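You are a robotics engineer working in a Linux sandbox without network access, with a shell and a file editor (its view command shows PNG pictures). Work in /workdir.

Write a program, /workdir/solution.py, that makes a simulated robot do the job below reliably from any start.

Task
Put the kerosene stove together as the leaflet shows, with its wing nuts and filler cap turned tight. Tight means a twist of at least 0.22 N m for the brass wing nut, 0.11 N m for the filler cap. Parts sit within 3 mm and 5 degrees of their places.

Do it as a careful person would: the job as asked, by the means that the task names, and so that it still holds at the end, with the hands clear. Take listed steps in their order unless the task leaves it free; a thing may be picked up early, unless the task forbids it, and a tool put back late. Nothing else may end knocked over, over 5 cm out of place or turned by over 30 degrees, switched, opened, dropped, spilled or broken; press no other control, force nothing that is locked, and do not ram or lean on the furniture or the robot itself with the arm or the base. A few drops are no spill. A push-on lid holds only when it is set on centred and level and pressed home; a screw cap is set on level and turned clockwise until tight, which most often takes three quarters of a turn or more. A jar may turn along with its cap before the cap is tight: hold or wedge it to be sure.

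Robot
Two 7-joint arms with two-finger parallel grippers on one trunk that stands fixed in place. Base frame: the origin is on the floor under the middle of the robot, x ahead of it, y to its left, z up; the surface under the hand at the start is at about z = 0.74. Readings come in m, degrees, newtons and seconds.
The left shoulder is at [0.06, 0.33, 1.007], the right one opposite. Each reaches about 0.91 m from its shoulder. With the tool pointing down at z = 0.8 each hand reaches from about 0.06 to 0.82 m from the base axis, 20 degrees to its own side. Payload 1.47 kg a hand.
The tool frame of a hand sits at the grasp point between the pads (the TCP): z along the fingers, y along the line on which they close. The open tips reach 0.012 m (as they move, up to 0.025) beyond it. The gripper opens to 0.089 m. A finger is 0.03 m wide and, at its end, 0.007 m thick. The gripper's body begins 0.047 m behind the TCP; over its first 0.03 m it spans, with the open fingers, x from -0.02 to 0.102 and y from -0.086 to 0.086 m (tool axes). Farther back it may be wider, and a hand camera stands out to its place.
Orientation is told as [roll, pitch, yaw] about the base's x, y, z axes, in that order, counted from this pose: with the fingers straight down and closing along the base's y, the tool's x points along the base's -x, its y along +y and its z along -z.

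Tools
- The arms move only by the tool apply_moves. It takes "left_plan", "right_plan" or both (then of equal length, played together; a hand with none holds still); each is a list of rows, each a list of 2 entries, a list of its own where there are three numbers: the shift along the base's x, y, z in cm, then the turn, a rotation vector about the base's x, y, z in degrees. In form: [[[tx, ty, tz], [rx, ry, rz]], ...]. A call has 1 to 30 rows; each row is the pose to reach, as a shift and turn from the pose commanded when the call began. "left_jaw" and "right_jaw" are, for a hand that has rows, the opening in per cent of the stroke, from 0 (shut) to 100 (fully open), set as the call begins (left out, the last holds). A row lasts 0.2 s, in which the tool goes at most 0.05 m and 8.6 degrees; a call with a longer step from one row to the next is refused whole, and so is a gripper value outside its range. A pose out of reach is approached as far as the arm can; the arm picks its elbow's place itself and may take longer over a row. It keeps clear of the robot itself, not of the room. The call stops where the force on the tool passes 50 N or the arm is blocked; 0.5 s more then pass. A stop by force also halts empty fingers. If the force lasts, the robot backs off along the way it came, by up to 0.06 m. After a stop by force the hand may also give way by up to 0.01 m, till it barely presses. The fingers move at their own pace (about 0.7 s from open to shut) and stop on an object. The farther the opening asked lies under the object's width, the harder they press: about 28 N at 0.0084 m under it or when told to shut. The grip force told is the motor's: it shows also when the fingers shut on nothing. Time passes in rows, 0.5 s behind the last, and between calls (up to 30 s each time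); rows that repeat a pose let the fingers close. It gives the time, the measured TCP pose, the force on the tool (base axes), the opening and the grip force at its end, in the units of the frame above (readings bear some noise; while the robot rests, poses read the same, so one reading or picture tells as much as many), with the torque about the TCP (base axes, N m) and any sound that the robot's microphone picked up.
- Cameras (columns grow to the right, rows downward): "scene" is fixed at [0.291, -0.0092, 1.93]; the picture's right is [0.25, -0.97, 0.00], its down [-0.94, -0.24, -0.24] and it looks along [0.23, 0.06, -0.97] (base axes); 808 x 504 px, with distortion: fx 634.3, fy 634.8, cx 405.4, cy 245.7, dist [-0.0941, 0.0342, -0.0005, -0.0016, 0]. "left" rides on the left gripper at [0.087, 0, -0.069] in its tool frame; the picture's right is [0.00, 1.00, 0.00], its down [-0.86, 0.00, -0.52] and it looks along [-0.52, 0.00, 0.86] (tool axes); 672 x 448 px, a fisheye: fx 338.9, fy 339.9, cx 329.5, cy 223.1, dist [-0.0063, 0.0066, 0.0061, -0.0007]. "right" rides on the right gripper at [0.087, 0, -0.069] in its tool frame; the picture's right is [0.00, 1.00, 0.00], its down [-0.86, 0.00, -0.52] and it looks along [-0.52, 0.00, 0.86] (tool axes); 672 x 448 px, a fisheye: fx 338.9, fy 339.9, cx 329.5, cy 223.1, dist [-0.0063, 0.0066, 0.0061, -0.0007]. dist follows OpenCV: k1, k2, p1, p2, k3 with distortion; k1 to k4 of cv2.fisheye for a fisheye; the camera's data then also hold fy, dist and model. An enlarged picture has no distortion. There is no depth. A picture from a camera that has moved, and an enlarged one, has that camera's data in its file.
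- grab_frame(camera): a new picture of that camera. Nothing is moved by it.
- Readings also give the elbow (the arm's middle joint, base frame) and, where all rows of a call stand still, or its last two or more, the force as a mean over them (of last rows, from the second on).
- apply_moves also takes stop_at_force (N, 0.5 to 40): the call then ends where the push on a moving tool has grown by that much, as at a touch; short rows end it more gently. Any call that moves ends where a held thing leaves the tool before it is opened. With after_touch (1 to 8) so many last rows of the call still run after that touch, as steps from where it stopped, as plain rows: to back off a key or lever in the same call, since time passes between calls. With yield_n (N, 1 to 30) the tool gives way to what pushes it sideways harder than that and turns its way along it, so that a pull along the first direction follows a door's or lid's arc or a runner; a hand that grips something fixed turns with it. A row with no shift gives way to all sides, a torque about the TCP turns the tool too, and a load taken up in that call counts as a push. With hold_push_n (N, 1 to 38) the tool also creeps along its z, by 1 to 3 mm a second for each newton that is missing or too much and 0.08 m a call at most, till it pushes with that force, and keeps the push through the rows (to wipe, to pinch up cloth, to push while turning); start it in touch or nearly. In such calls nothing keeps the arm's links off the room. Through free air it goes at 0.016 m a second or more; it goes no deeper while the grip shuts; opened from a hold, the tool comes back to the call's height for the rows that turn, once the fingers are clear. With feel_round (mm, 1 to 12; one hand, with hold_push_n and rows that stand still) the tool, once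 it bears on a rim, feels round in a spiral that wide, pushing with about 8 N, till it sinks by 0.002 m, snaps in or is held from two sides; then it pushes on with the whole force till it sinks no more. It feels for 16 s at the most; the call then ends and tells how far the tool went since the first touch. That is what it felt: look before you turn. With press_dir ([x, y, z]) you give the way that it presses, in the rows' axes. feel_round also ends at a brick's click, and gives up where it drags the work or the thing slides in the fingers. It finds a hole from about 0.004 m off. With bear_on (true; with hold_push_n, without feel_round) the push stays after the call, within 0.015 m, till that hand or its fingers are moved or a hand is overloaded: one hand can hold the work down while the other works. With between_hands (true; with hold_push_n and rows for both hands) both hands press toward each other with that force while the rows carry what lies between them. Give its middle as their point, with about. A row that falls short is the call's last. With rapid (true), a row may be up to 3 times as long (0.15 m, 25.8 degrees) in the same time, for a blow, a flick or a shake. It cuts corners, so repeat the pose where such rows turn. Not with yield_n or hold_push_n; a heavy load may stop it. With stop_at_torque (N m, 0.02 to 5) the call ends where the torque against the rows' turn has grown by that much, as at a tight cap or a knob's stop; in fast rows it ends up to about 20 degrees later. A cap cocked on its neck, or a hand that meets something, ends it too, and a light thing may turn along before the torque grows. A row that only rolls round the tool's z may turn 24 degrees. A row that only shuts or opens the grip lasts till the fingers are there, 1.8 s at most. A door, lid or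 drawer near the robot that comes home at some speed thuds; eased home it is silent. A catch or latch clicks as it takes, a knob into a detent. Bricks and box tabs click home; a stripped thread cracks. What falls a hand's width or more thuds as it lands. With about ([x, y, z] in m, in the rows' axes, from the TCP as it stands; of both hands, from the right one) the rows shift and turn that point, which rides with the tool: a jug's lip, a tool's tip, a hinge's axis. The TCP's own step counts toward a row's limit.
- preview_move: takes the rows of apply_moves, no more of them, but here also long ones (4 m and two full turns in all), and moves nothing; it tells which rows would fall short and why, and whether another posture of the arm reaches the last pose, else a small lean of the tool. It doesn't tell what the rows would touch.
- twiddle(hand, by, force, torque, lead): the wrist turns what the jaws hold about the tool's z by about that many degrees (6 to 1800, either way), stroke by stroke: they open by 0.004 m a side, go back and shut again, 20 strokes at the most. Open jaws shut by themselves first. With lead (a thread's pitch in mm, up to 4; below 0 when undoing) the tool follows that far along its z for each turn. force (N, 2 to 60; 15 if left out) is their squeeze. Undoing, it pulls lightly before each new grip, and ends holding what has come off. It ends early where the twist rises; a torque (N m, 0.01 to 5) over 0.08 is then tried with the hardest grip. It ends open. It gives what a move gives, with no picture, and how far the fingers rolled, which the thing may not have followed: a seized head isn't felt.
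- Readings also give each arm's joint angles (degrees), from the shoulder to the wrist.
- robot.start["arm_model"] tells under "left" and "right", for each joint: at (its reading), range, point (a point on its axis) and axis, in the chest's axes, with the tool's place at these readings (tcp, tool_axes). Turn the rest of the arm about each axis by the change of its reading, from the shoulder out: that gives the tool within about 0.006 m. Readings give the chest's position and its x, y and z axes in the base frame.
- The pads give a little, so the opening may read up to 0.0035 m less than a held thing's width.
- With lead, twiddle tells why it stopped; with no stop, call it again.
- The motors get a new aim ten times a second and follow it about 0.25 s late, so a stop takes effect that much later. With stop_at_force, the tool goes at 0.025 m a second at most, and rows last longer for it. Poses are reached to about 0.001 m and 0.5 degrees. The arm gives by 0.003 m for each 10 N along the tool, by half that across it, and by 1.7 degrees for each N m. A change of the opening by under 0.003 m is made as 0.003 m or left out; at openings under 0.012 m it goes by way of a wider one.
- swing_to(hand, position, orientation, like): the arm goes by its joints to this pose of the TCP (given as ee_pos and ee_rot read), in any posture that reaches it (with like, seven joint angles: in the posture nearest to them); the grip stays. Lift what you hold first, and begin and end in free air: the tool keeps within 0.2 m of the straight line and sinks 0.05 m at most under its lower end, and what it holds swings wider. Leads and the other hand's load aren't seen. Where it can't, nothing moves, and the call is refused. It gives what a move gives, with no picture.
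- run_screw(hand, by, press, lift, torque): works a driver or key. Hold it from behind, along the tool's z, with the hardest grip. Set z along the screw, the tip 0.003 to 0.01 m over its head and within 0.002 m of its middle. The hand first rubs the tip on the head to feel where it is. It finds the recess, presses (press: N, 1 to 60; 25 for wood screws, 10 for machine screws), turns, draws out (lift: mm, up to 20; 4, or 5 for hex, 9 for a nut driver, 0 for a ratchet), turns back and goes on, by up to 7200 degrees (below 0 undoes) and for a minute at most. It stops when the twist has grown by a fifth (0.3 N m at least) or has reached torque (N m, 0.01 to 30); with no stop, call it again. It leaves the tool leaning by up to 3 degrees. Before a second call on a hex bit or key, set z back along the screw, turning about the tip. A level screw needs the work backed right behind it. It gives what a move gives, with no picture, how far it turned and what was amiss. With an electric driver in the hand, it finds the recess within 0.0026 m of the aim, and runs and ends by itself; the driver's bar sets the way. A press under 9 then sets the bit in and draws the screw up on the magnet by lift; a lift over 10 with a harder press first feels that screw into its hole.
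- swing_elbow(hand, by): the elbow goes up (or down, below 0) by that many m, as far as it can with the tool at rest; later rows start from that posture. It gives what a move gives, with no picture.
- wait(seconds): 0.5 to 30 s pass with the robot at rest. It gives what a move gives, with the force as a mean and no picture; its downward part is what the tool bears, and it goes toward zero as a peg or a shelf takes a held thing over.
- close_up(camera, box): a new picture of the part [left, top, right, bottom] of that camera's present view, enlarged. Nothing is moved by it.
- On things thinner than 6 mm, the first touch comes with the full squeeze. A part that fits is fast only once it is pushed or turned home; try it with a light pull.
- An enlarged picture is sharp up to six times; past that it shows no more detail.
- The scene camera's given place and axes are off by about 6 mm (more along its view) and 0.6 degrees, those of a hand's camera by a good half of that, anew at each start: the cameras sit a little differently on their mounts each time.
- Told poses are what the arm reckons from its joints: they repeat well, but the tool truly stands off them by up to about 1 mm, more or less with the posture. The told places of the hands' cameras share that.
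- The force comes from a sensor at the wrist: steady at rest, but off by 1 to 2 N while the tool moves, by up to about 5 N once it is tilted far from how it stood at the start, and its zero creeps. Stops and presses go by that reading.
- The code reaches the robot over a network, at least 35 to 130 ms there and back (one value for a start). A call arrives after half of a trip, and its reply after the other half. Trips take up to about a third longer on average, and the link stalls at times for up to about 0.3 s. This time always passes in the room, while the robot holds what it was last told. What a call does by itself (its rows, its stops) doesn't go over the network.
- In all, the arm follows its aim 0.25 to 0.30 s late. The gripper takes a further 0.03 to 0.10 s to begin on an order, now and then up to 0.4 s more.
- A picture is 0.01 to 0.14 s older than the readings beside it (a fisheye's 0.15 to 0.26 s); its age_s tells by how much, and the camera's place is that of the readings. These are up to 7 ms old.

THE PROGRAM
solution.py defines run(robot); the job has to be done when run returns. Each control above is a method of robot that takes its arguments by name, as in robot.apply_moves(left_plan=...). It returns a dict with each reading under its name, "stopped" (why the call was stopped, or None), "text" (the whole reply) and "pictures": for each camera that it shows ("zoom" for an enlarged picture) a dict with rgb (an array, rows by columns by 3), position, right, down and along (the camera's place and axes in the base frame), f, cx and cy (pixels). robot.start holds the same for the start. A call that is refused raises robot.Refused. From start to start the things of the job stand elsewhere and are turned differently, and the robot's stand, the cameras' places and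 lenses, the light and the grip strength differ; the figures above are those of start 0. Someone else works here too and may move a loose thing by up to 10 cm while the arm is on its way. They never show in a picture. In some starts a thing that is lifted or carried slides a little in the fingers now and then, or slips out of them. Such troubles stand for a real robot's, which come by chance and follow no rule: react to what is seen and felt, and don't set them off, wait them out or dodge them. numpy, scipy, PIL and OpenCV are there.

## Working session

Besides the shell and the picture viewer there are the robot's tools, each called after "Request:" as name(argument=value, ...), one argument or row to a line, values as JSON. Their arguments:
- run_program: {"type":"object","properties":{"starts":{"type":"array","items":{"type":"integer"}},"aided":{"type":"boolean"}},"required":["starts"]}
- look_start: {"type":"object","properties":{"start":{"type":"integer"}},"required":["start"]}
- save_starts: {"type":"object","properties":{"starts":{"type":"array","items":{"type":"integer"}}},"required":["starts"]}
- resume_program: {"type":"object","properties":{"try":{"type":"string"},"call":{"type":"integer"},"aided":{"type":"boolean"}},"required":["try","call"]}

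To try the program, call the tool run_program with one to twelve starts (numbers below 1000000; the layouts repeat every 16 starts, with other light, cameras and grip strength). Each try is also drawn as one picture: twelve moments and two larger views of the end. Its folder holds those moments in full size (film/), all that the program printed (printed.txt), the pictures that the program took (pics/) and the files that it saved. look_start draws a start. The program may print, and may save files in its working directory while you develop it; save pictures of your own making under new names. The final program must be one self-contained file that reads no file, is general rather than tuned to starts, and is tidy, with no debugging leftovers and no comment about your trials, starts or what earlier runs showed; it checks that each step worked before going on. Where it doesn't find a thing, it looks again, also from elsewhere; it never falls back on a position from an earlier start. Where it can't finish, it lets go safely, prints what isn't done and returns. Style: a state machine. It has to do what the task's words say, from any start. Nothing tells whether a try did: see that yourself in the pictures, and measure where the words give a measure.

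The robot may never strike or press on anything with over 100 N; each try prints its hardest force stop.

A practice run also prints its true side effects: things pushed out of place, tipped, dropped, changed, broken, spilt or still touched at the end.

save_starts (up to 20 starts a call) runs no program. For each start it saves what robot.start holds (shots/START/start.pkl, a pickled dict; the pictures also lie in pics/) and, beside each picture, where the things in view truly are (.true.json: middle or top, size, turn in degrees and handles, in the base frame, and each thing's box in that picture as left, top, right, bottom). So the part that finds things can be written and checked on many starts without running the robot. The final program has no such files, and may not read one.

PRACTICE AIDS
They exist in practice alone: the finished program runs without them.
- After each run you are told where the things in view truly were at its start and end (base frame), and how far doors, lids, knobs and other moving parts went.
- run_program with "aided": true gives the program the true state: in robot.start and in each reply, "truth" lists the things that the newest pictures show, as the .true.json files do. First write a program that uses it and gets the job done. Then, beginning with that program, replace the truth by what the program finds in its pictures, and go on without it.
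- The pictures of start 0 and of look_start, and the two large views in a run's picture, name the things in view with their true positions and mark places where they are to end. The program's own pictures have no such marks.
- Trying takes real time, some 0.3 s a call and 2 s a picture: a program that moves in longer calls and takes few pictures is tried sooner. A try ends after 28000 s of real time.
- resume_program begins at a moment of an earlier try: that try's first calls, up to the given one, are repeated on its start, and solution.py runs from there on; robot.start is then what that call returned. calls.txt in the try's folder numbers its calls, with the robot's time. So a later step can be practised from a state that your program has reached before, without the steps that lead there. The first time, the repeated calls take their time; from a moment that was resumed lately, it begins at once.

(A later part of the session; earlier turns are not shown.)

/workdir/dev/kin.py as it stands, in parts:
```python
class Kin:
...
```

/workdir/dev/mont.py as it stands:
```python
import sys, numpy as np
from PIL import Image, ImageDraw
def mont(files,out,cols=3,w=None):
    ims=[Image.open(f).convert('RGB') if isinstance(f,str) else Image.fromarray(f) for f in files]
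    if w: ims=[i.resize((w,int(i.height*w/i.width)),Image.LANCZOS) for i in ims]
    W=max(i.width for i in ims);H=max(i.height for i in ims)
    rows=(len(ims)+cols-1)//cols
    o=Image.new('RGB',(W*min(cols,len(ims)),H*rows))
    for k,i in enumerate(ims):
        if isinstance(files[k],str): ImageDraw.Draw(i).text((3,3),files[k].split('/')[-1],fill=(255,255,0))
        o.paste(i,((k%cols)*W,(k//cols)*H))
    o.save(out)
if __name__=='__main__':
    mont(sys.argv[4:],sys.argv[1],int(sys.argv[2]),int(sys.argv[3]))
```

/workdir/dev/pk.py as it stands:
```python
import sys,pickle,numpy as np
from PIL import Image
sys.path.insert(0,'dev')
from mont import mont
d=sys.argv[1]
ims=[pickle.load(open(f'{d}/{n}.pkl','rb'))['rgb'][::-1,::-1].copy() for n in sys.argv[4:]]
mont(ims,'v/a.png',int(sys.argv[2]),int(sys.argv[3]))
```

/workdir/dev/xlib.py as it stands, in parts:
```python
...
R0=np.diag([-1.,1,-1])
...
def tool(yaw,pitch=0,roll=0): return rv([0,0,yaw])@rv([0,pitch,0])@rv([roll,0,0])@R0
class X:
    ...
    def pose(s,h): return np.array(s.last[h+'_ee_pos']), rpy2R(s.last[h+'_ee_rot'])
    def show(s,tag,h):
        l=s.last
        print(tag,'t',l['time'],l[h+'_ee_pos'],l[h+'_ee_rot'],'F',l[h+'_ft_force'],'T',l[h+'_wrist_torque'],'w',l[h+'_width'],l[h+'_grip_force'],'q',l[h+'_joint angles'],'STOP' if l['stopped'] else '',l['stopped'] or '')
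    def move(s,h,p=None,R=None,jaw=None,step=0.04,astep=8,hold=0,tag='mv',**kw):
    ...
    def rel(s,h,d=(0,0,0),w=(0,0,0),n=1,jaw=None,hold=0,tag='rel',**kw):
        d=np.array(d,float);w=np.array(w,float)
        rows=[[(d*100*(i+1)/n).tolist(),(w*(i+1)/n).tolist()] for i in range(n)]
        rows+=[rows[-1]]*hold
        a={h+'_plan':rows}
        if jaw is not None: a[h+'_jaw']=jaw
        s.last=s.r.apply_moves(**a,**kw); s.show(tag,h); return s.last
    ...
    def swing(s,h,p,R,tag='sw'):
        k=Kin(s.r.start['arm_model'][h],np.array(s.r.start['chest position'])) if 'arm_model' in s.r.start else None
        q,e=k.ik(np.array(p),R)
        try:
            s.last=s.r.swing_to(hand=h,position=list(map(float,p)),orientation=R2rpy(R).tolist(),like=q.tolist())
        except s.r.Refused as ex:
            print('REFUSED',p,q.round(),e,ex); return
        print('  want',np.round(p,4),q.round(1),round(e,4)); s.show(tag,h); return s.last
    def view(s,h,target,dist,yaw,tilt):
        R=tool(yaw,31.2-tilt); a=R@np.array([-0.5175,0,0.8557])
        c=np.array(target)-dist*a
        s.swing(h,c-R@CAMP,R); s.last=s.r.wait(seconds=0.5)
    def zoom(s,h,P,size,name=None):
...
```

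View /workdir/v/a.png

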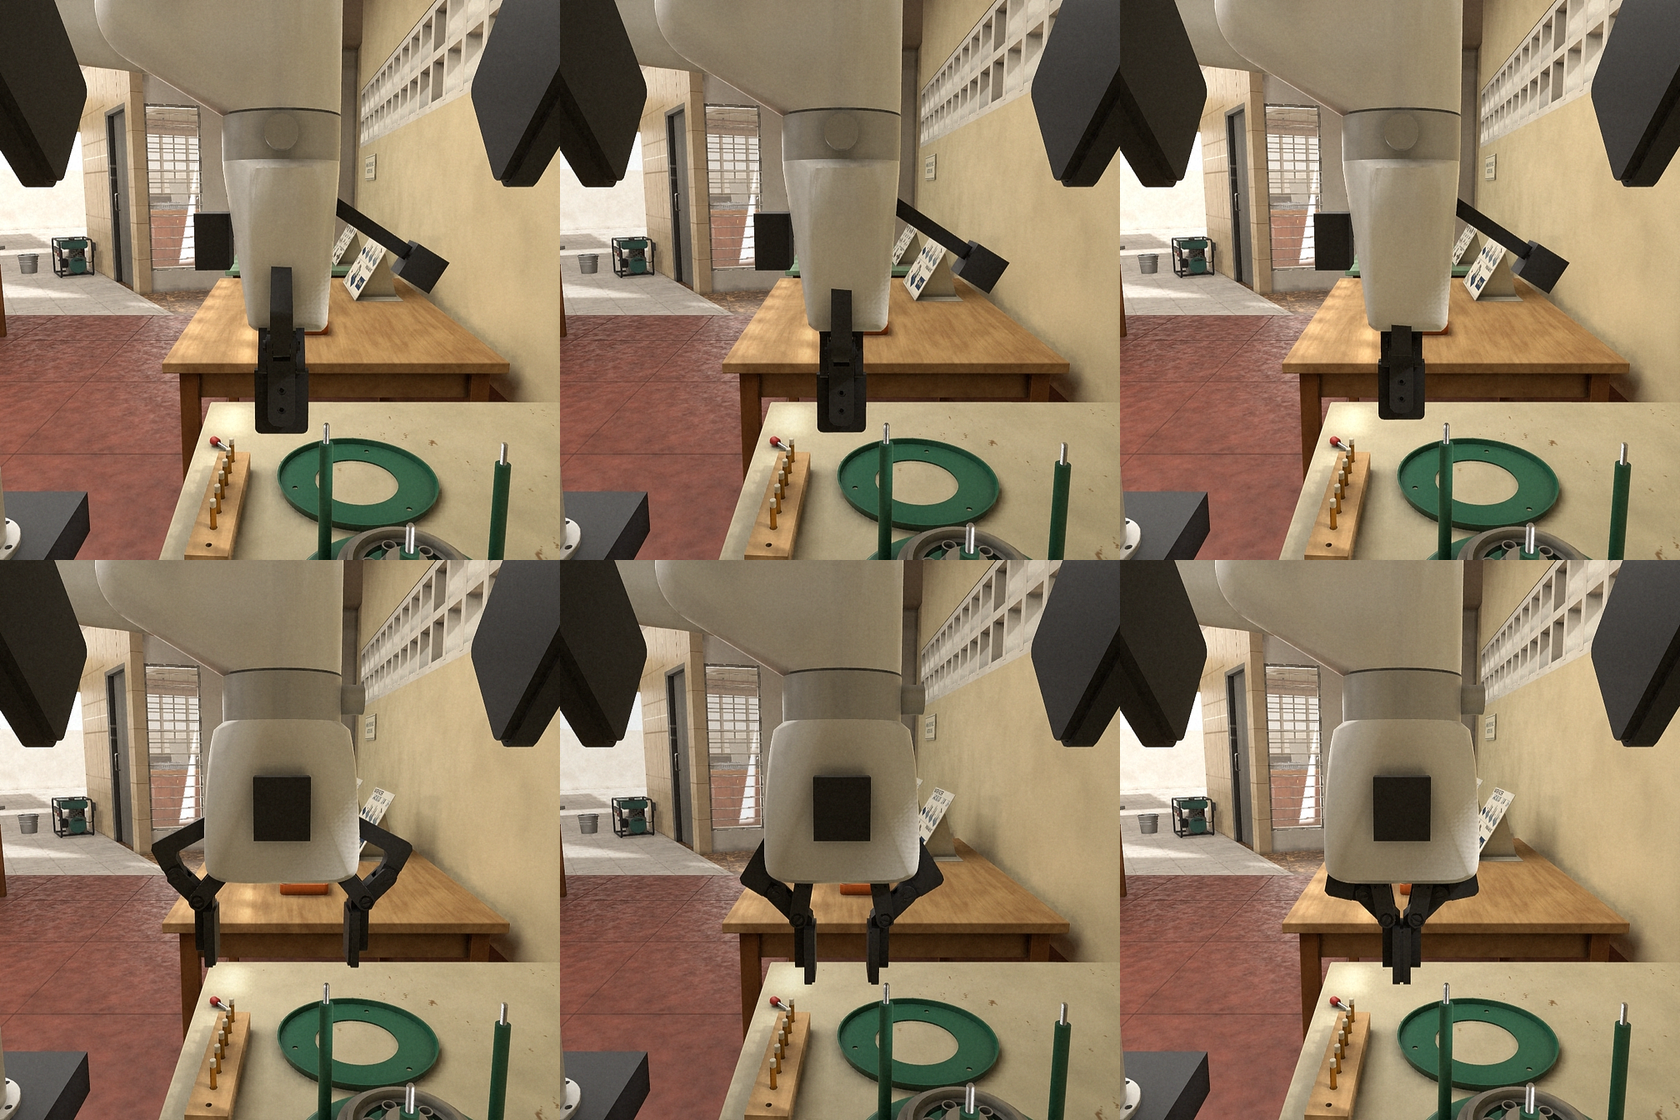

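```bash
cd /workdir; cat > dev/vis.py <<'EOF'
import numpy as np, cv2, pickle, math
from scipy.spatial.transform import Rotation as Rot
from scipy.optimize import least_squares
from PIL import Image
np.set_printoptions(precision=4,suppress=True,linewidth=150)
class V:
    def __init__(s,p):
        if isinstance(p,str): p=pickle.load(open(p,'rb'))
        s.p=p; s.rgb=p['rgb']; s.c0=np.array(p['position']); s.R0=Rot.from_matrix(np.array([p['right'],p['down'],p['along']]).T).as_matrix()
        s.f,s.cx,s.cy=p['f'],p['cx'],p['cy']; s.set(np.zeros(6))
        s.img=cv2.GaussianBlur(np.sqrt(s.rgb.astype(np.float32)/255),(0,0),0.8)
    def set(s,d):
        s.c=s.c0+s.R0@d[:3]; s.R=s.R0@Rot.from_rotvec(d[3:]).as_matrix()
    def proj(s,X):
        Y=(X-s.c)@s.R; return Y[...,:2]/Y[...,2:]*s.f+[s.cx,s.cy]
    def ray(s,uv):
        uv=np.array(uv,float); d=np.concatenate([(uv-[s.cx,s.cy])/s.f,np.ones(uv.shape[:-1]+(1,))],-1)@s.R.T; return d/np.linalg.norm(d,axis=-1,keepdims=True)
    def atz(s,uv,z):
        d=s.ray(uv); return s.c+d*((z-s.c[2])/d[...,2:])
    def samp(s,uv,img=None):
        return cv2.remap(s.img if img is None else img,uv[...,0].astype(np.float32),uv[...,1].astype(np.float32),cv2.INTER_LINEAR)
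    def ortho(s,c,z,half,res):
        g=np.arange(-half,half,res); X=np.stack(np.broadcast_arrays(c[0]-g[:,None],c[1]-g[None,:],z),-1)
        return s.samp(s.proj(X),s.rgb)
def circ(c,r,n=60):
    a=np.arange(n)*2*np.pi/n; u=np.stack([np.cos(a),np.sin(a),0*a],1); t=np.stack([-np.sin(a),np.cos(a),0*a],1)
    return np.array(c)+r*u,t
def find(v,X,T,rng):
    uv=v.proj(X); t=v.proj(X+1e-4*T)-uv; t/=np.linalg.norm(t,axis=1)[:,None]; n=np.stack([t[:,1],-t[:,0]],1)
    k=np.arange(-rng-1.5,rng+1.51,0.5)
    pr=sum(v.samp(uv[:,None]+k[None,:,None]*n[:,None]+o*t[:,None]) for o in(-1.5,0,1.5))/3
    g=np.linalg.norm(pr[:,4:]-pr[:,:-4],axis=2); k=k[2:-2]
    i=np.argmax(g[:,1:-1],1)+1; r=np.arange(len(i)); a,b,c=g[r,i-1],g[r,i],g[r,i+1]
    ok=(b>a)&(b>=c)&(b>0.02)&(uv.min(1)>rng+4)&(uv.max(1)<668-rng)
    off=k[i]+0.25*(a-c)/np.minimum(a-2*b+c,-1e-6)
    return uv+off[:,None]*n,n,ok
def draw(v,curves,scale=1):
    im=cv2.resize(v.rgb,None,fx=scale,fy=scale,interpolation=cv2.INTER_CUBIC)
    for X in curves:
        for u in v.proj(X): cv2.circle(im,tuple((((u+0.5)*scale-0.5)*16).round().astype(int).tolist()),8,(0,255,255),-1,cv2.LINE_AA,4)
    return im
def tri(vs,uvs):
    A=np.zeros((3,3));b=np.zeros(3)
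    for v,uv in zip(vs,uvs):
        d=v.ray(uv);M=np.eye(3)-np.outer(d,d);A+=M;b+=M@v.c
    return np.linalg.solve(A,b)
EOF
cat > dev/t.py <<'EOF'
import sys; sys.path.insert(0,'dev')
from vis import *; from mont import mont
d='runs/005_start0/'
mont([V(d+n+'.pkl').rgb for n in ('tw5','tw2','tw6','tn5','tn2','tn6')],'v/a.png',3)
EOF
python3 dev/t.py
```

```text
(no output)
```

View /workdir/v/a.png

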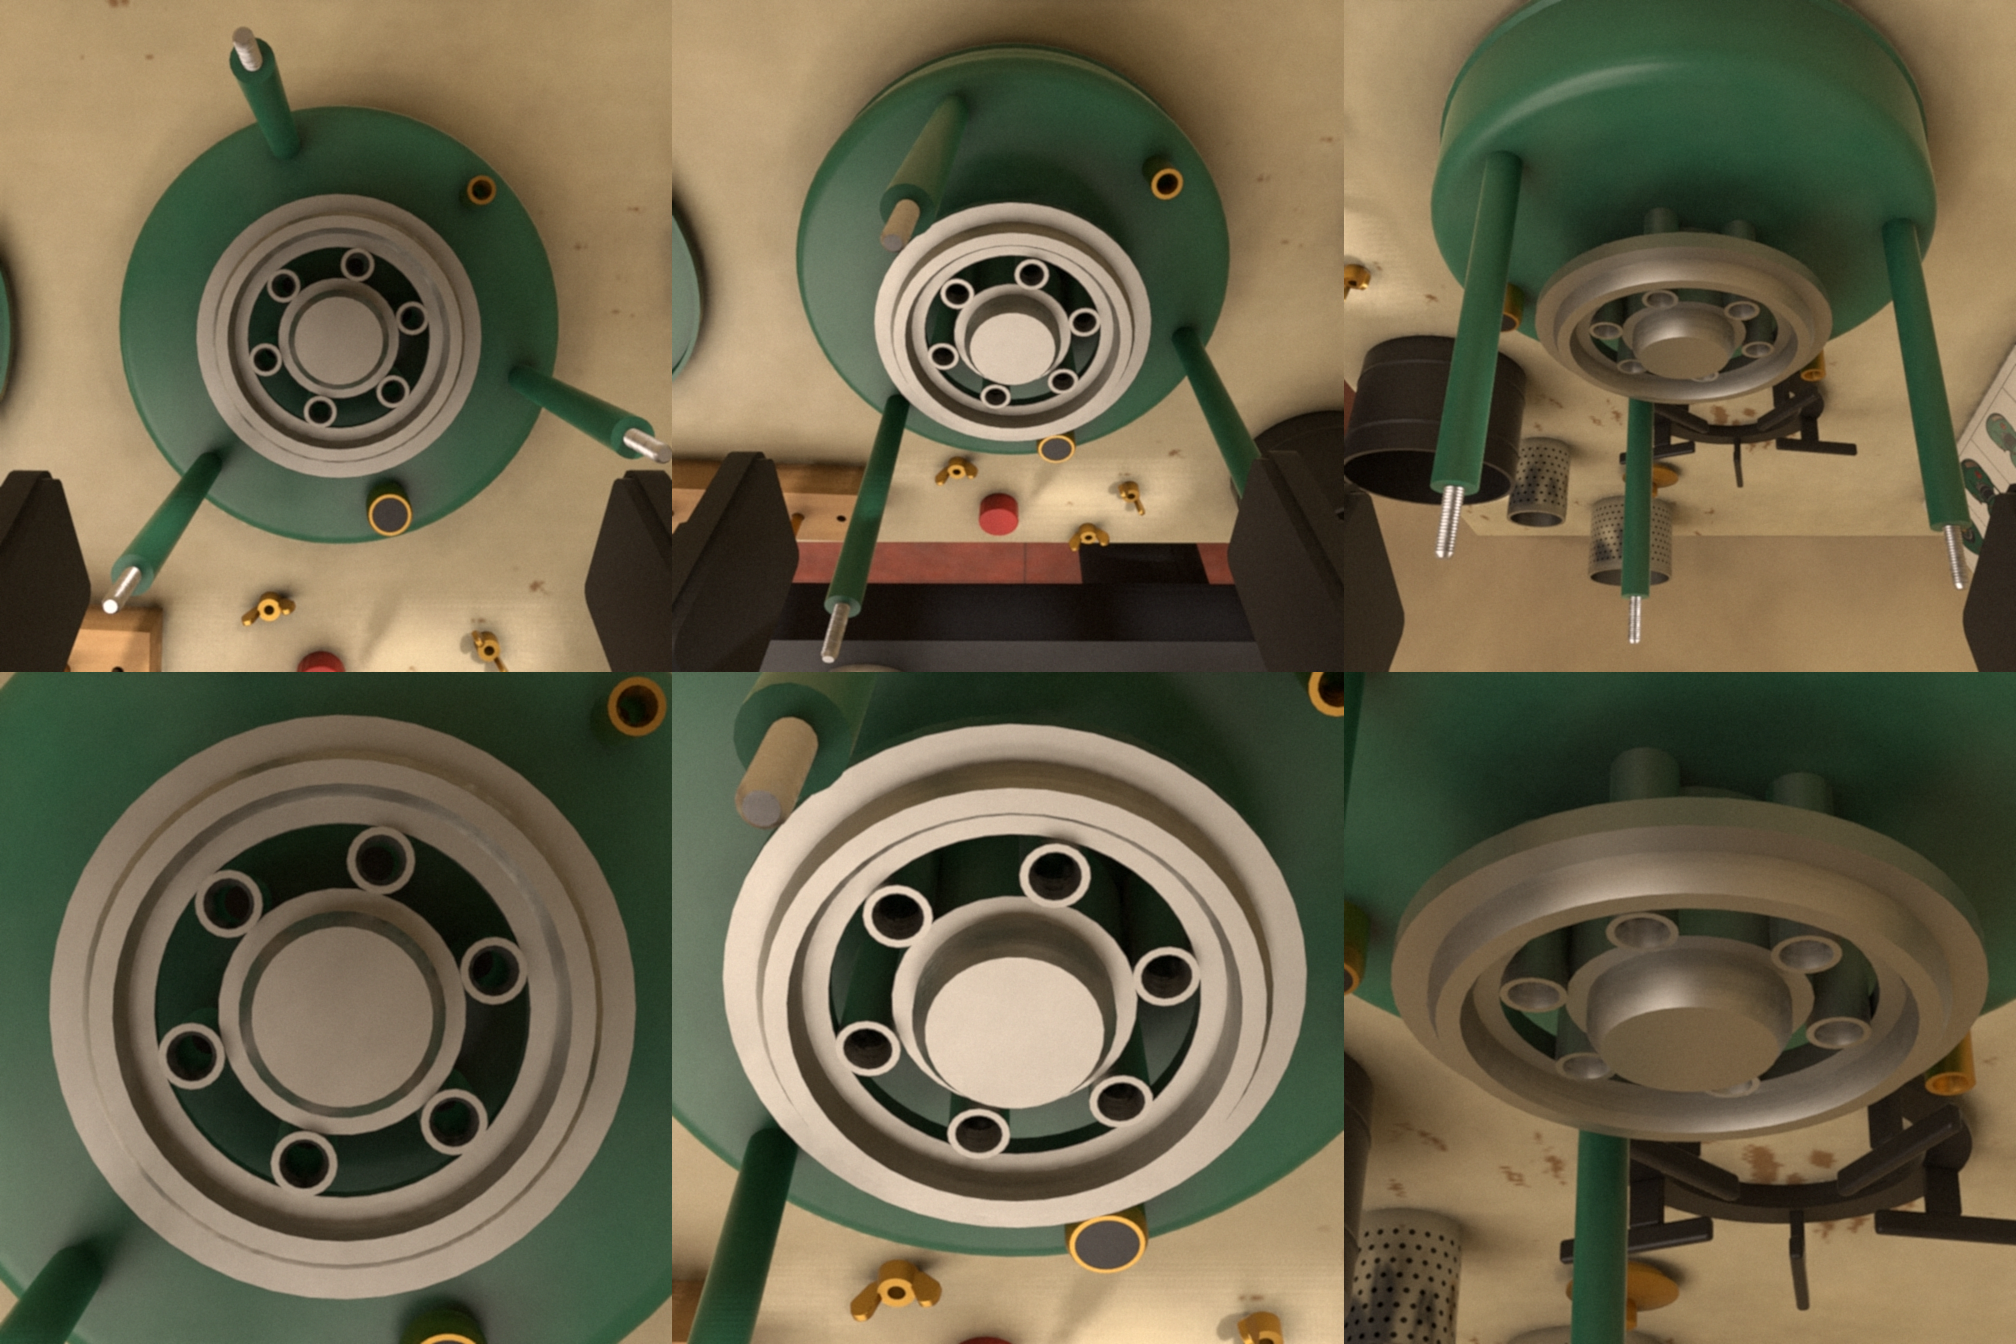

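```bash
cd /workdir; cat > dev/t.py <<'EOF'
import sys; sys.path.insert(0,'dev')
from vis import *; from mont import mont
d='runs/005_start0/'
a,b,c=[V(d+n+'.pkl') for n in ('tw5','tw2','tw6')]
pts={'boss':([a,b,c],[(339,340),(341,349),(343,357)]),'neck':([a,b],[(390,514),(384,448)]),'dip':([a,b,c],[(481,190),(495,184),(468,374)]),
'A':([a,b,c],[(243,36),(223,240),(613,586)]),'C':([a,b,c],[(110,606),(157,659),(101,553)]),'B':([a,c],[(668,456),(290,640)]),'tube':([a,b,c],[(357,264),(360,273),(414,350)])}
def sol(x,show=False):
    for v in(a,b,c): v.set(x*1e-3)
    r=[]
    for k,(vs,uv) in pts.items():
        X=tri(vs,uv); r+=[v.proj(X)-u for v,u in zip(vs,uv)]
        if k in'ABC': r.append([(X[2]-0.951)*2000,0])
        if k=='boss': X0=X; r.append((X[:2]-[0.564,0.18])*2000)
        if show: D=X-X0; print(k,X,'r %.4f az %.1f'%(np.hypot(*D[:2]),np.degrees(np.arctan2(D[1],D[0]))+74))
    return np.r_[np.concatenate(r),x/[3,3,3,5,5,5]]
x=least_squares(sol,np.zeros(6)).x; print(x); sol(x,True)
n=V(d+'tn5.pkl'); n.set(x*1e-3)
for u in (342,253,239,219,155,129,113,96,86,50):
    print(u,[round(np.linalg.norm(n.atz((u,340),z)-n.atz((342,340),z)),4) for z in (0.835,0.845)])
EOF
python3 dev/t.py
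```

```text
[-0.1084 -0.1539 -1.7246  1.5502 -5.4588  2.0767]
boss [0.5648 0.1804 0.8503] r 0.0000 az 74.0
neck [0.4744 0.1551 0.815 ] r 0.0939 az -90.4
dip [0.6314 0.1146 0.8244] r 0.0936 az 29.3
A [0.6558 0.2064 0.9509] r 0.0946 az 90.0
C [0.495  0.2472 0.951 ] r 0.0967 az 210.2
B [0.5401 0.0862 0.9503] r 0.0974 az -30.7
tube [0.5974 0.1722 0.8418] r 0.0336 az 59.9
342 [np.float64(0.0), np.float64(0.0)]
253 [np.float64(0.0197), np.float64(0.019)]
239 [np.float64(0.0228), np.float64(0.022)]
219 [np.float64(0.0272), np.float64(0.0263)]
155 [np.float64(0.0414), np.float64(0.04)]
129 [np.float64(0.0471), np.float64(0.0456)]
113 [np.float64(0.0507), np.float64(0.049)]
96 [np.float64(0.0545), np.float64(0.0527)]
86 [np.float64(0.0567), np.float64(0.0548)]
50 [np.float64(0.0646), np.float64(0.0625)]
```

```bash
cd /workdir; cat > dev/ba.py <<'EOF'
import sys; sys.path.insert(0,'dev')
from vis import *; from mont import mont
d='runs/005_start0/'
VS=[(k,V(d+f'{n}{k}.pkl')) for k in range(8) for n in ('tw','tn')]
P=dict(x=0.5645,y=0.1803,yaw=-74.2,bz=0.850,br=0.019,sz=0.839,sr=0.027,tz=0.841,tR=0.0335,tro=0.0071,tri=0.0052,ir=0.0412,orr=0.0642,rz=0.847,rri=0.0495,rro=0.0535,
 nR=0.094,nz=0.815,nro=0.011,nri=0.009,dR=0.094,dz=0.825,dro=0.0068,dri=0.0048,pR=0.096,pz=0.933,pr=0.007,stz=0.951,str=0.0022,bbr=0.0225,rbi=0.0468)
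names=list(P)
def model(p):
    o=np.array([p['x'],p['y'],0]); C={}
    def at(R,az,z): a=np.radians(p['yaw']+az); return o+[R*np.cos(a),R*np.sin(a),z]
    C['boss']=circ(at(0,0,p['bz']),p['br']); C['s']=circ(at(0,0,p['sz']),p['sr']); C['i']=circ(at(0,0,p['sz']),p['ir'],90); C['o']=circ(at(0,0,p['sz']),p['orr'],120)
    C['ri']=circ(at(0,0,p['rz']),p['rri'],90); C['ro']=circ(at(0,0,p['rz']),p['rro'],90); C['bb']=circ(at(0,0,p['sz']),p['bbr']); C['rbi']=circ(at(0,0,p['sz']),p['rbi'])
    for k in range(6):
        C['to%d'%k]=circ(at(p['tR'],60*k,p['tz']),p['tro'],24); C['ti%d'%k]=circ(at(p['tR'],60*k,p['tz']),p['tri'],24)
    C['no']=circ(at(p['nR'],-90,p['nz']),p['nro'],30); C['ni']=circ(at(p['nR'],-90,p['nz']),p['nri'],30)
    C['do']=circ(at(p['dR'],30,p['dz']),p['dro'],24); C['di']=circ(at(p['dR'],30,p['dz']),p['dri'],24)
    for k in range(3):
        C['p%d'%k]=circ(at(p['pR'],90+120*k,p['pz']),p['pr'],24); C['st%d'%k]=circ(at(p['pR'],90+120*k,p['stz']),p['str'],12)
    return np.vstack([c[0] for c in C.values()]),np.vstack([c[1] for c in C.values()])
x=np.r_[[P[n]*(1 if n=='yaw' else 1000) for n in names],[-0.1,-0.15,-1.7,1.5,-5.4,2],np.zeros(48)]
def un(x):
    p={n:x[i]/(1 if n=='yaw' else 1000) for i,n in enumerate(names)}; N=len(names)
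    for k,v in VS: v.set((x[N:N+6]+x[N+6+6*k:N+12+6*k])*1e-3)
    return p
for rng in (5,4,3,3,2,2):
    X,T=model(un(x)); M=[find(v,X,T,rng) for k,v in VS]
    def res(x):
        X,T=model(un(x)); N=len(names)
        r=[((v.proj(X[ok])-uv[ok])*n[ok]).sum(1) for (k,v),(uv,n,ok) in zip(VS,M)]
        return np.concatenate(r+[x[N:N+6]/10,(x[N+6:].reshape(-1,6)/[.5,.5,.5,1.5,1.5,1.5]).ravel()*1.0,[(x[names.index('stz')]-951)*1]])
    s=least_squares(res,x,loss='cauchy',f_scale=0.5,max_nfev=12); x=s.x; print(rng,np.median(np.abs(s.fun)))
print({n:round(float(x[i]),2) for i,n in enumerate(names)}); print(x[len(names):].reshape(-1,6).round(2))
X,T=model(un(x))
mont([draw(VS[i][1],[X]) for i in (3,10,13)],'v/a.png',3)
EOF
time python3 dev/ba.py
```

```text
5 0.37924556528552866
4 0.3223076491900223
3 0.29792477498675335
3 0.2948913283008357
2 0.2805004755604581
2 0.2805078063739738
{'x': 564.18, 'y': 180.04, 'yaw': -74.26, 'bz': 850.29, 'br': 18.98, 'sz': 838.28, 'sr': 27.03, 'tz': 841.31, 'tR': 33.89, 'tro': 7.27, 'tri': 5.31, 'ir': 40.81, 'orr': 63.84, 'rz': 846.21, 'rri': 48.71, 'rro': 53.8, 'nR': 92.73, 'nz': 816.35, 'nro': 10.39, 'nri': 8.71, 'dR': 94.18, 'dz': 824.29, 'dro': 6.6, 'dri': 4.42, 'pR': 95.63, 'pz': 929.97, 'pr': 6.94, 'stz': 950.98, 'str': 1.99, 'bbr': 22.05, 'rbi': 46.61}
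[[ 0.59 -0.99 -0.59 -0.62 -6.4   3.61]
 [ 0.16 -0.04  0.06  0.4  -0.51  0.02]
 [-0.03  0.19 -0.36 -0.04 -0.25  0.12]
 [-0.04  0.08 -0.07 -0.34  0.06 -0.17]
 [ 0.05  0.07  0.11  0.26  0.1   0.29]
 [-0.02  0.01 -0.02  0.69 -0.1   0.58]
 [ 0.16 -0.29  0.07 -0.46  0.39  0.04]
 [-0.31 -0.25  0.04 -0.17  0.07 -1.7 ]
 [-0.06  0.03 -0.06 -0.11  0.08 -0.38]]
real	0m11.837s
user	0m19.183s
sys	0m0.228s
```

View /workdir/v/a.png

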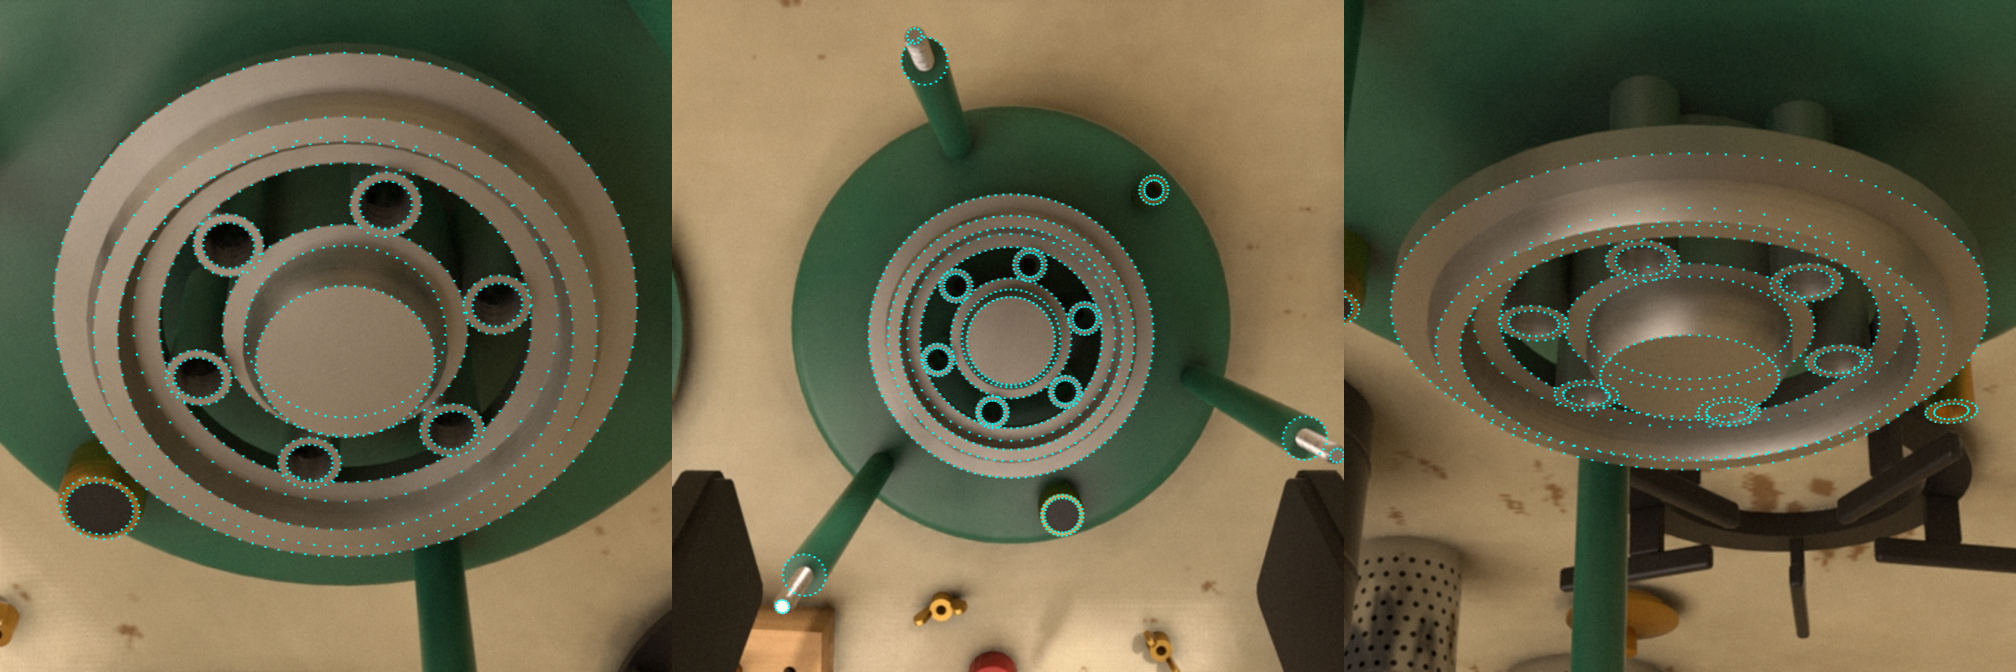

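```bash
cd /workdir; cat >> dev/xlib.py <<'EOF'
    def truth(s,*names):
        r=s.r.grab_frame(camera='scene')
        for t in r.get('truth',[]):
            if any(n in t['name'] for n in names): print('   TRUE',t['name'],t['centre'],t['yaw'],t['tilt'],t['foot_top_z'])
def tk(R,az,z,c=(0.5642,0.1800,-74.26)):
    a=np.radians(c[2]+az); return np.array([c[0]+R*np.cos(a),c[1]+R*np.sin(a),0.74+z])
EOF
cat > dev/e4.py <<'EOF'
def run(robot):
    x=X(robot); h='left'; up=np.array([0,0,1.])
    x.swing('right',[0.3,-0.45,1.05],tool(-150))
    W=np.array([0.3662,0.340,0.808])
    x.swing(h,W+0.1*up,tool(-93-90+90)); x.move(h,W+0.04*up,tool(-93),jaw=25,hold=2)
    x.zoom(h,W,0.04,'w_pre')
    x.move(h,W+0.011*up,hold=1); x.rel(h,jaw=0,hold=3)
    x.zoom(h,W-0.02*up,0.04,'w_grip')
    x.rel(h,(0,0,0.04),n=4); x.rel(h,(0,0,0.14),n=4)
    p,R=x.pose(h); x.zoom(h,p-0.04*up,0.04,'w_held')
    H=tk(0.034,150+30,0.101)
    x.swing(h,[H[0],H[1],1.05],tool(75.7-180))
    x.move(h,H+(0.06+0.011+0.004)*up,tool(75.7-180),hold=2); x.move(h,H+(0.06+0.011+0.004)*up,tool(75.7-180),hold=1)
    x.zoom(h,H+0.01*up,0.05,'w_over')
    x.rel(h,(0,0,-0.039),n=20,stop_at_force=4); x.truth('wick')
    x.zoom(h,H+0.01*up,0.05,'w_in')
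    x.rel(h,jaw=20,hold=3); x.truth('wick')
    x.rel(h,(0,0,0.03),n=2); x.zoom(h,H+0.01*up,0.05,'w_rel')
    x.rel(h,jaw=0,hold=3); x.rel(h,(0,0,-0.04),n=20,stop_at_force=8); x.truth('wick')
    x.rel(h,(0,0,0.18),n=5,jaw=50)
    # cap
    x.view(h,[0.325,0.205,0.75],0.25,-120,20); z=x.zoom(h,[0.325,0.205,0.75],0.05,'cap_look')
    im=z['rgb'].astype(float); m=(im[...,0]>1.8*im[...,1])&(im[...,0]>110)
    n,lab,st,cen=cv2.connectedComponentsWithStats(m.astype(np.uint8)); u,v=cen[1+np.argmax(st[1:,4])]
    d=z['right']*(u-z['cx'])/z['f']+z['down']*(v-z['cy'])/z['f']+z['along']; C=z['position']+d*(0.748-z['position'][2])/d[2]; print('cap',C)
    x.swing(h,[C[0],C[1],0.85],tool(-120)); x.move(h,[C[0],C[1],0.74+0.025+0.004],hold=1); x.rel(h,jaw=0,hold=3)
    x.rel(h,(0,0,0.22),n=6); p,R=x.pose(h); x.zoom(h,p-0.02*up,0.035,'cap_held')
    N=tk(0.093,-90,0.076)
    x.swing(h,[N[0],N[1],1.05],tool(15.7-360+0.0)); 
EOF
cat dev/xlib.py dev/kin.py dev/e4.py > solution.py
```

```text
(no output)
```

Request:
run_program(
  starts=[0],
  aided=true,
)

```text
start 0: the program ran to its end; ended at 47 s after 34 calls; force stops 0; side effects: stove cap is still touched; picture: runs/006_start0/film.png
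truly, at the start (base frame, m): stove tank middle [0.564, 0.18, 0.845], turned -74.0 degrees; stove wick middle [0.374, 0.5, 0.778], turned -93.0 degrees; stove wick middle [0.372, 0.468, 0.778], turned -93.0 degrees; stove wick middle [0.371, 0.436, 0.778], turned -93.0 degrees; stove wick middle [0.369, 0.404, 0.778], turned -93.0 degrees; stove wick middle [0.368, 0.372, 0.778], turned -93.0 degrees; stove wick middle [0.366, 0.34, 0.778], turned -93.0 degrees; fuel dipstick middle [0.347, 0.596, 0.746], turned -128.0 degrees; narrow flame sleeve middle [0.434, -0.197, 0.774], turned -118.0 degrees; flame spreader middle [0.531, -0.257, 0.754], turned 176.0 degrees; wide flame sleeve middle [0.505, -0.381, 0.779], turned 106.0 degrees; stove chimney middle [0.384, -0.048, 0.782], turned -88.0 degrees; stove top plate middle [0.565, 0.492, 0.746], turned 102.0 degrees; pan ring middle [0.605, -0.1, 0.76], turned -84.0 degrees; brass wing nut middle [0.392, 0.222, 0.749], turned -74.0 degrees; brass wing nut middle [0.366, 0.089, 0.749], turned -141.0 degrees
truly, at the end (base frame, m): stove tank middle [0.564, 0.18, 0.845], turned -74.0 degrees; stove wick middle [0.374, 0.5, 0.778], turned -93.0 degrees; stove wick middle [0.372, 0.468, 0.778], turned -93.0 degrees; stove wick middle [0.371, 0.436, 0.778], turned -93.0 degrees; stove wick middle [0.369, 0.404, 0.778], turned -93.0 degrees; stove wick middle [0.368, 0.372, 0.778], turned -93.0 degrees; stove wick middle [0.555, 0.213, 0.83], turned -104.0 degrees; fuel dipstick middle [0.347, 0.596, 0.746], turned -128.0 degrees; narrow flame sleeve middle [0.434, -0.197, 0.774], turned -118.0 degrees; flame spreader middle [0.531, -0.257, 0.754], turned 176.0 degrees; wide flame sleeve middle [0.505, -0.381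, 0.779], turned 106.0 degrees; stove chimney middle [0.384, -0.048, 0.782], turned -88.0 degrees; stove top plate middle [0.565, 0.492, 0.746], turned 102.0 degrees; pan ring middle [0.605, -0.1, 0.76], turned -84.0 degrees; brass wing nut middle [0.392, 0.222, 0.749], turned -74.0 degrees; brass wing nut middle [0.366, 0.089, 0.749], turned -141.0 degrees
ove wick [0.368, 0.372, 0.778] -93.0 0 [0.748, 0.808]
   TRUE stove wick [0.555, 0.213, 0.83] -104.0 0 [0.8, 0.86]
rel t 24.7 [0.5547, 0.2126, 0.9078] [-0.1, 0.0, -104.3] F [0.0, -0.1, 0.0] T [0.03, 0.01, -0.01] w 0.0176 0.1 q [10.4, 10.9, 3.1, 113.7, -0.7, 55.5, 89.6]  
rel t 26.5 [0.5547, 0.2125, 0.907] [-0.1, 0.0, -104.3] F [0.2, 0.1, 0.0] T [-0.02, 0.03, 0.0] w 0.0 23.2 q [10.4, 10.9, 3.1, 113.7, -0.7, 55.4, 89.6]  
rel t 30.3 [0.5555, 0.2125, 0.8843] [-0.1, 0.0, -104.3] F [0.1, 0.3, 0.1] T [-0.03, 0.02, 0.0] w 0.0 22.6 q [10.5, 12.8, 3.0, 115.2, -0.9, 52.1, 89.7] STOP stopped in row 16 (left hand): the force on the tool changed by as much as was asked; the commanded pose now lies on the row's line, as far along as the tool got
   TRUE stove wick [0.374, 0.5, 0.778] -93.0 0 [0.748, 0.808]
   TRUE stove wick [0.372, 0.468, 0.778] -93.0 0 [0.748, 0.808]
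   TRUE stove wick [0.371, 0.436, 0.778] -93.0 0 [0.748, 0.808]
   TRUE stove wick [0.369, 0.404, 0.778] -93.0 0 [0.748, 0.808]
   TRUE stove wick [0.368, 0.372, 0.778] -93.0 0 [0.748, 0.808]
   TRUE stove wick [0.555, 0.213, 0.83] -104.0 0 [0.8, 0.86]
rel t 32.1 [0.5541, 0.212, 1.0637] [-0.2, 0.0, -104.3] F [0.3, 0.2, -0.5] T [-0.02, 0.03, -0.01] w 0.0445 0.0 q [10.5, 5.8, 3.1, 94.1, -0.3, 80.3, 89.4]  
  want [0.3317 0.2166 0.9004] [ 30.  -30.8   0.  157.2 -13.8  54.4  98.1] 0.0
sw t 34.2 [0.3314, 0.2165, 0.9003] [0.3, 11.3, -119.9] F [-0.1, -0.1, -0.2] T [0.04, -0.02, -0.01] w 0.0445 0.2 q [28.7, -31.1, 1.3, 157.5, -13.2, 54.0, 97.7]  
cap [0.34517002 0.18924384 0.748     ]
  want [0.3452 0.1892 0.85  ] [ 26.3 -18.5   0.  156.9  -0.   41.6  86.3] 0.0
sw t 36.5 [0.3446, 0.1892, 0.85] [-0.4, 0.1, -120.0] F [0.0, 0.4, -0.1] T [-0.05, 0.01, 0.0] w 0.0445 0.1 q [27.7, -18.4, -1.4, 156.7, -0.8, 42.1, 86.9]  
mv t 38.0 [0.3461, 0.1892, 0.769] [-0.1, 0.1, -120.0] F [-0.1, 0.3, -0.1] T [-0.03, -0.01, 0.01] w 0.0445 0.0 q [27.2, -2.5, -1.0, 159.9, -0.3, 22.7, 86.4]  
rel t 40.0 [0.346, 0.1891, 0.769] [0.0, 0.1, -120.1] F [-0.1, 0.3, 0.0] T [-0.03, -0.02, 0.0] w 0.0304 27.5 q [27.2, -2.5, -1.0, 159.9, -0.3, 22.7, 86.4]  
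rel t 41.9 [0.3452, 0.1893, 0.9889] [-0.1, 0.1, -120.0] F [0.2, 0.1, 0.1] T [0.0, 0.03, 0.0] w 0.0304 28.4 q [27.3, -30.9, -0.8, 141.7, -0.5, 69.2, 86.7]  
  want [0.4747 0.1548 1.05  ] [  22.9   -5.7    0.   109.6   -0.    76.1 -141.4] 0.0
sw t 47.4 [0.4744, 0.1549, 1.0501] [0.2, 0.1, 15.7] F [-0.3, 0.3, -0.3] T [-0.05, -0.04, 0.0] w 0.0304 28.0 q [27.7, -5.6, -4.5, 109.4, -0.5, 76.4, -141.0]
```

```bash
cd /workdir; grep -vE "TRUE.*778|want" runs/006_start0/printed.txt | sed -E 's/ q \[[^]]*\]//' | cut -c1-170 | sed -n 2,16p; python3 dev/pk.py runs/006_start0 4 480 w_pre w_grip w_held w_over w_in w_rel cap_look cap_held; tail -3 runs/006_start0/calls.txt
```

```text
sw t 4.6 [0.3662, 0.34, 0.9077] [0.1, 0.2, -92.9] F [-0.2, 0.2, -0.2] T [-0.04, -0.04, -0.01] w 0.089 0.0  
mv t 6.1 [0.3663, 0.3398, 0.8485] [-0.2, -0.4, -92.9] F [0.0, 0.4, -0.3] T [-0.05, -0.01, 0.0] w 0.0221 0.1  
mv t 7.3 [0.3654, 0.34, 0.8187] [-0.2, -0.4, -92.9] F [0.1, 0.2, -0.2] T [-0.02, 0.01, 0.0] w 0.0221 0.1  
rel t 8.9 [0.3664, 0.3403, 0.8188] [-0.2, -0.4, -92.9] F [-0.2, 0.1, -0.3] T [-0.01, -0.03, 0.0] w 0.008 27.9  
rel t 10.5 [0.3657, 0.3401, 0.8591] [-0.2, -0.4, -92.9] F [0.0, 0.3, -0.5] T [-0.04, 0.01, -0.01] w 0.008 27.9  
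rel t 12.0 [0.3659, 0.34, 0.9984] [-0.2, -0.4, -92.9] F [-0.1, 0.0, -0.3] T [0.0, -0.02, 0.0] w 0.008 27.9  
sw t 14.0 [0.5554, 0.2126, 1.0496] [0.1, 0.0, -104.3] F [-0.2, 0.3, -0.2] T [-0.05, -0.04, 0.0] w 0.008 28.3  
mv t 15.8 [0.5547, 0.2132, 0.9161] [-0.1, 0.0, -104.3] F [-0.2, 0.3, -0.3] T [-0.04, -0.03, 0.0] w 0.008 28.3  
mv t 16.9 [0.5551, 0.2118, 0.9164] [-0.1, 0.0, -104.3] F [-0.3, -0.1, -0.2] T [0.01, -0.05, 0.0] w 0.008 27.8  
rel t 21.7 [0.5551, 0.2125, 0.8774] [-0.1, 0.0, -104.3] F [0.0, 0.2, -0.1] T [-0.02, -0.01, 0.0] w 0.008 27.6  
   TRUE stove wick [0.555, 0.213, 0.837] -104.0 1 [0.807, 0.867]
rel t 23.6 [0.5551, 0.2125, 0.8774] [-0.1, 0.0, -104.3] F [0.1, 0.1, -0.1] T [-0.02, 0.0, 0.0] w 0.0176 0.1  
   TRUE stove wick [0.555, 0.213, 0.83] -104.0 0 [0.8, 0.86]
rel t 24.7 [0.5547, 0.2126, 0.9078] [-0.1, 0.0, -104.3] F [0.0, -0.1, 0.0] T [0.03, 0.01, -0.01] w 0.0176 0.1  
rel t 26.5 [0.5547, 0.2125, 0.907] [-0.1, 0.0, -104.3] F [0.2, 0.1, 0.0] T [-0.02, 0.03, 0.0] w 0.0 23.2  
32 41.9 s apply_moves
33 42.1 s close_up
34 47.4 s swing_to
```

View /workdir/v/a.png

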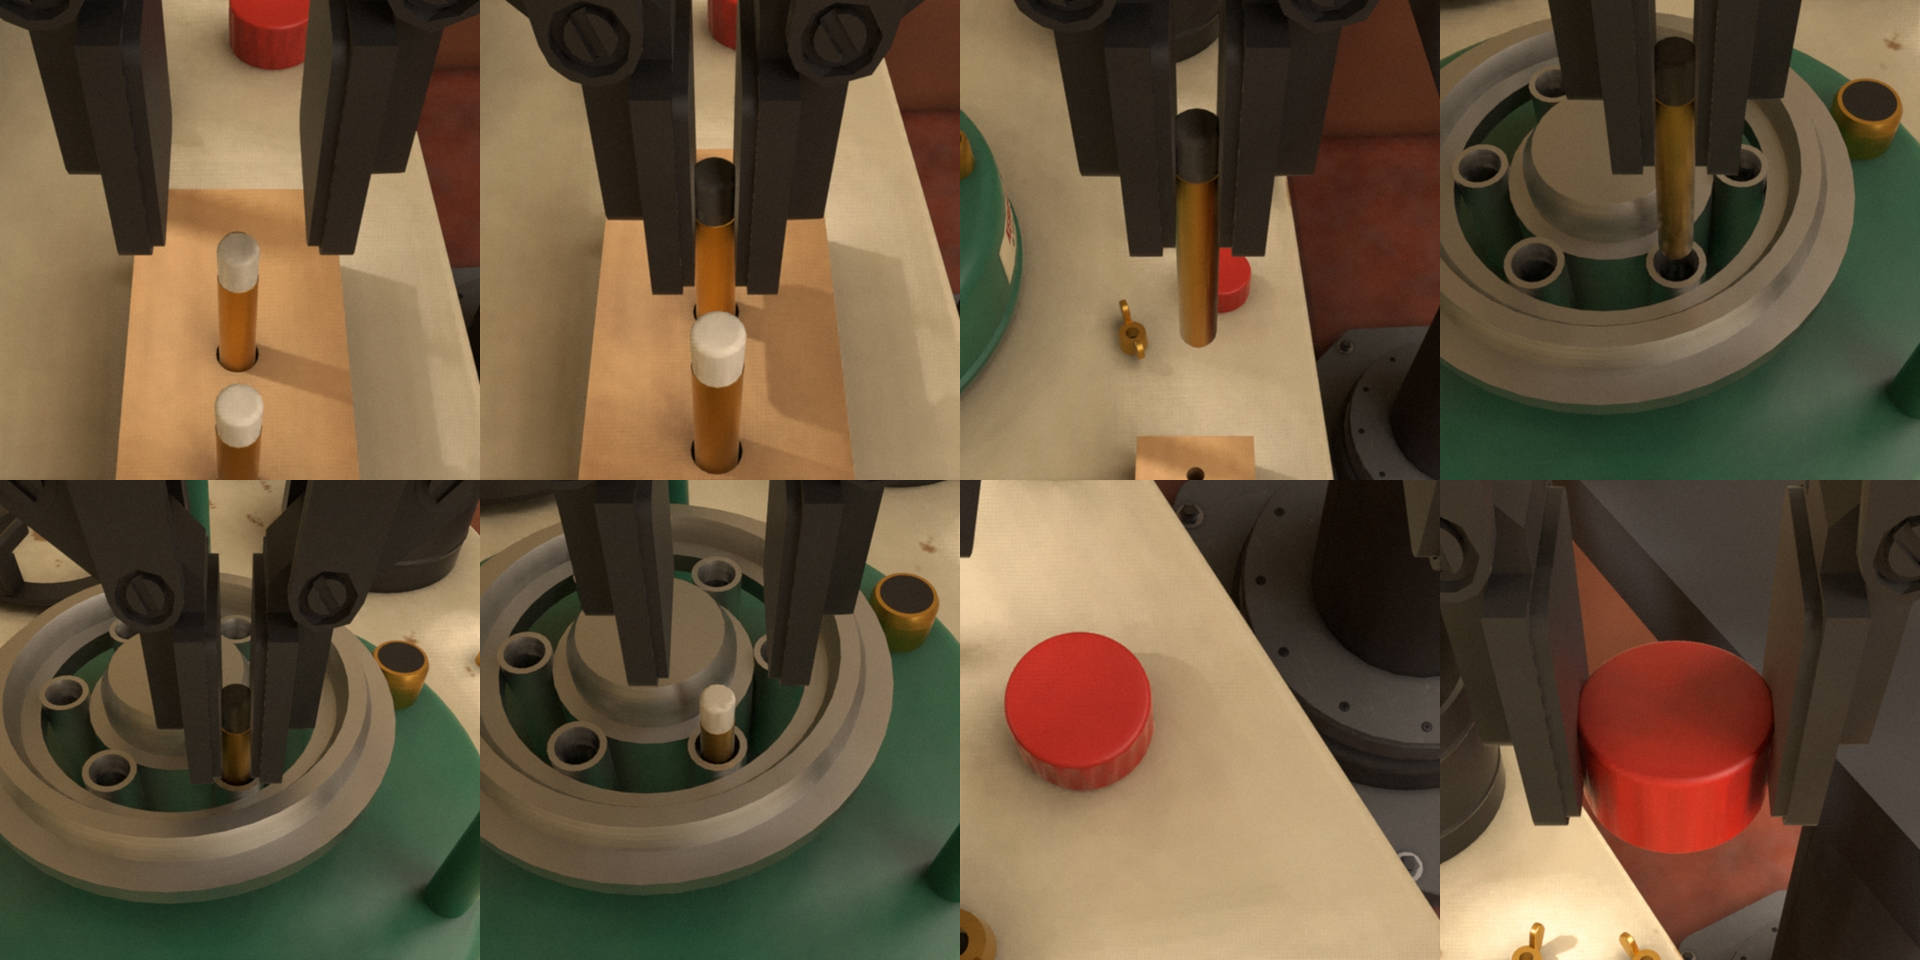

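```bash
cd /workdir; python3 - <<'EOF'
import pickle,re
d=pickle.load(open('shots/0/start.pkl','rb'))
s=open('dev/xlib.py').read()
s=s.replace("k=Kin(s.r.start['arm_model'][h],np.array(s.r.start['chest position'])) if 'arm_model' in s.r.start else None","k=Kin(AM[h],np.array([0,0,1.007]))")
s=s.replace("'q',l[h+'_joint angles'],'STOP' if l['stopped'] else '',l['stopped'] or '')","'q7',l[h+'_joint angles'][6],(l['stopped'] or '')[:90],[v for k,v in l.items() if 'sound' in k] or '')")
s=s.replace("print('  want',np.round(p,4),q.round(1),round(e,4)); ","")
s+="AM="+repr(d['arm_model'])+"\n"
open('dev/xlib.py','w').write(s)
EOF
cat > dev/e5.py <<'EOF'
def run(robot):
    import os
    print(os.getcwd(), os.path.exists('/workdir/dev/xlib.py'))
    x=X(robot); h='left'; up=np.array([0,0,1.])
    N=tk(0.093,-90,0.076)
    x.swing(h,[N[0],N[1],1.06],tool(-164.3+35))
    x.move(h,N+(0.029+0.015)*up,hold=2); x.move(h,N+(0.029+0.01)*up,tool(-164.3+35),hold=2)
    x.zoom(h,N,0.04,'c_over')
    x.rel(h,(0,0,-0.025),n=20,stop_at_force=4); x.truth('cap')
    for k in range(8):
        x.rel(h,w=(0,0,-70),n=10,hold_push_n=4,stop_at_torque=0.15,tag='turn'); x.truth('cap')
        st=x.last['stopped']
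        if k==0 or st: print(x.last['text'][-400:])
        if st: break
        x.rel(h,jaw=42,hold=1); x.rel(h,w=(0,0,70),n=4); x.rel(h,jaw=0,hold=2)
    x.zoom(h,N,0.04,'c_end')
EOF
cat dev/xlib.py dev/kin.py dev/e5.py > solution.py
```

```text
(no output)
```

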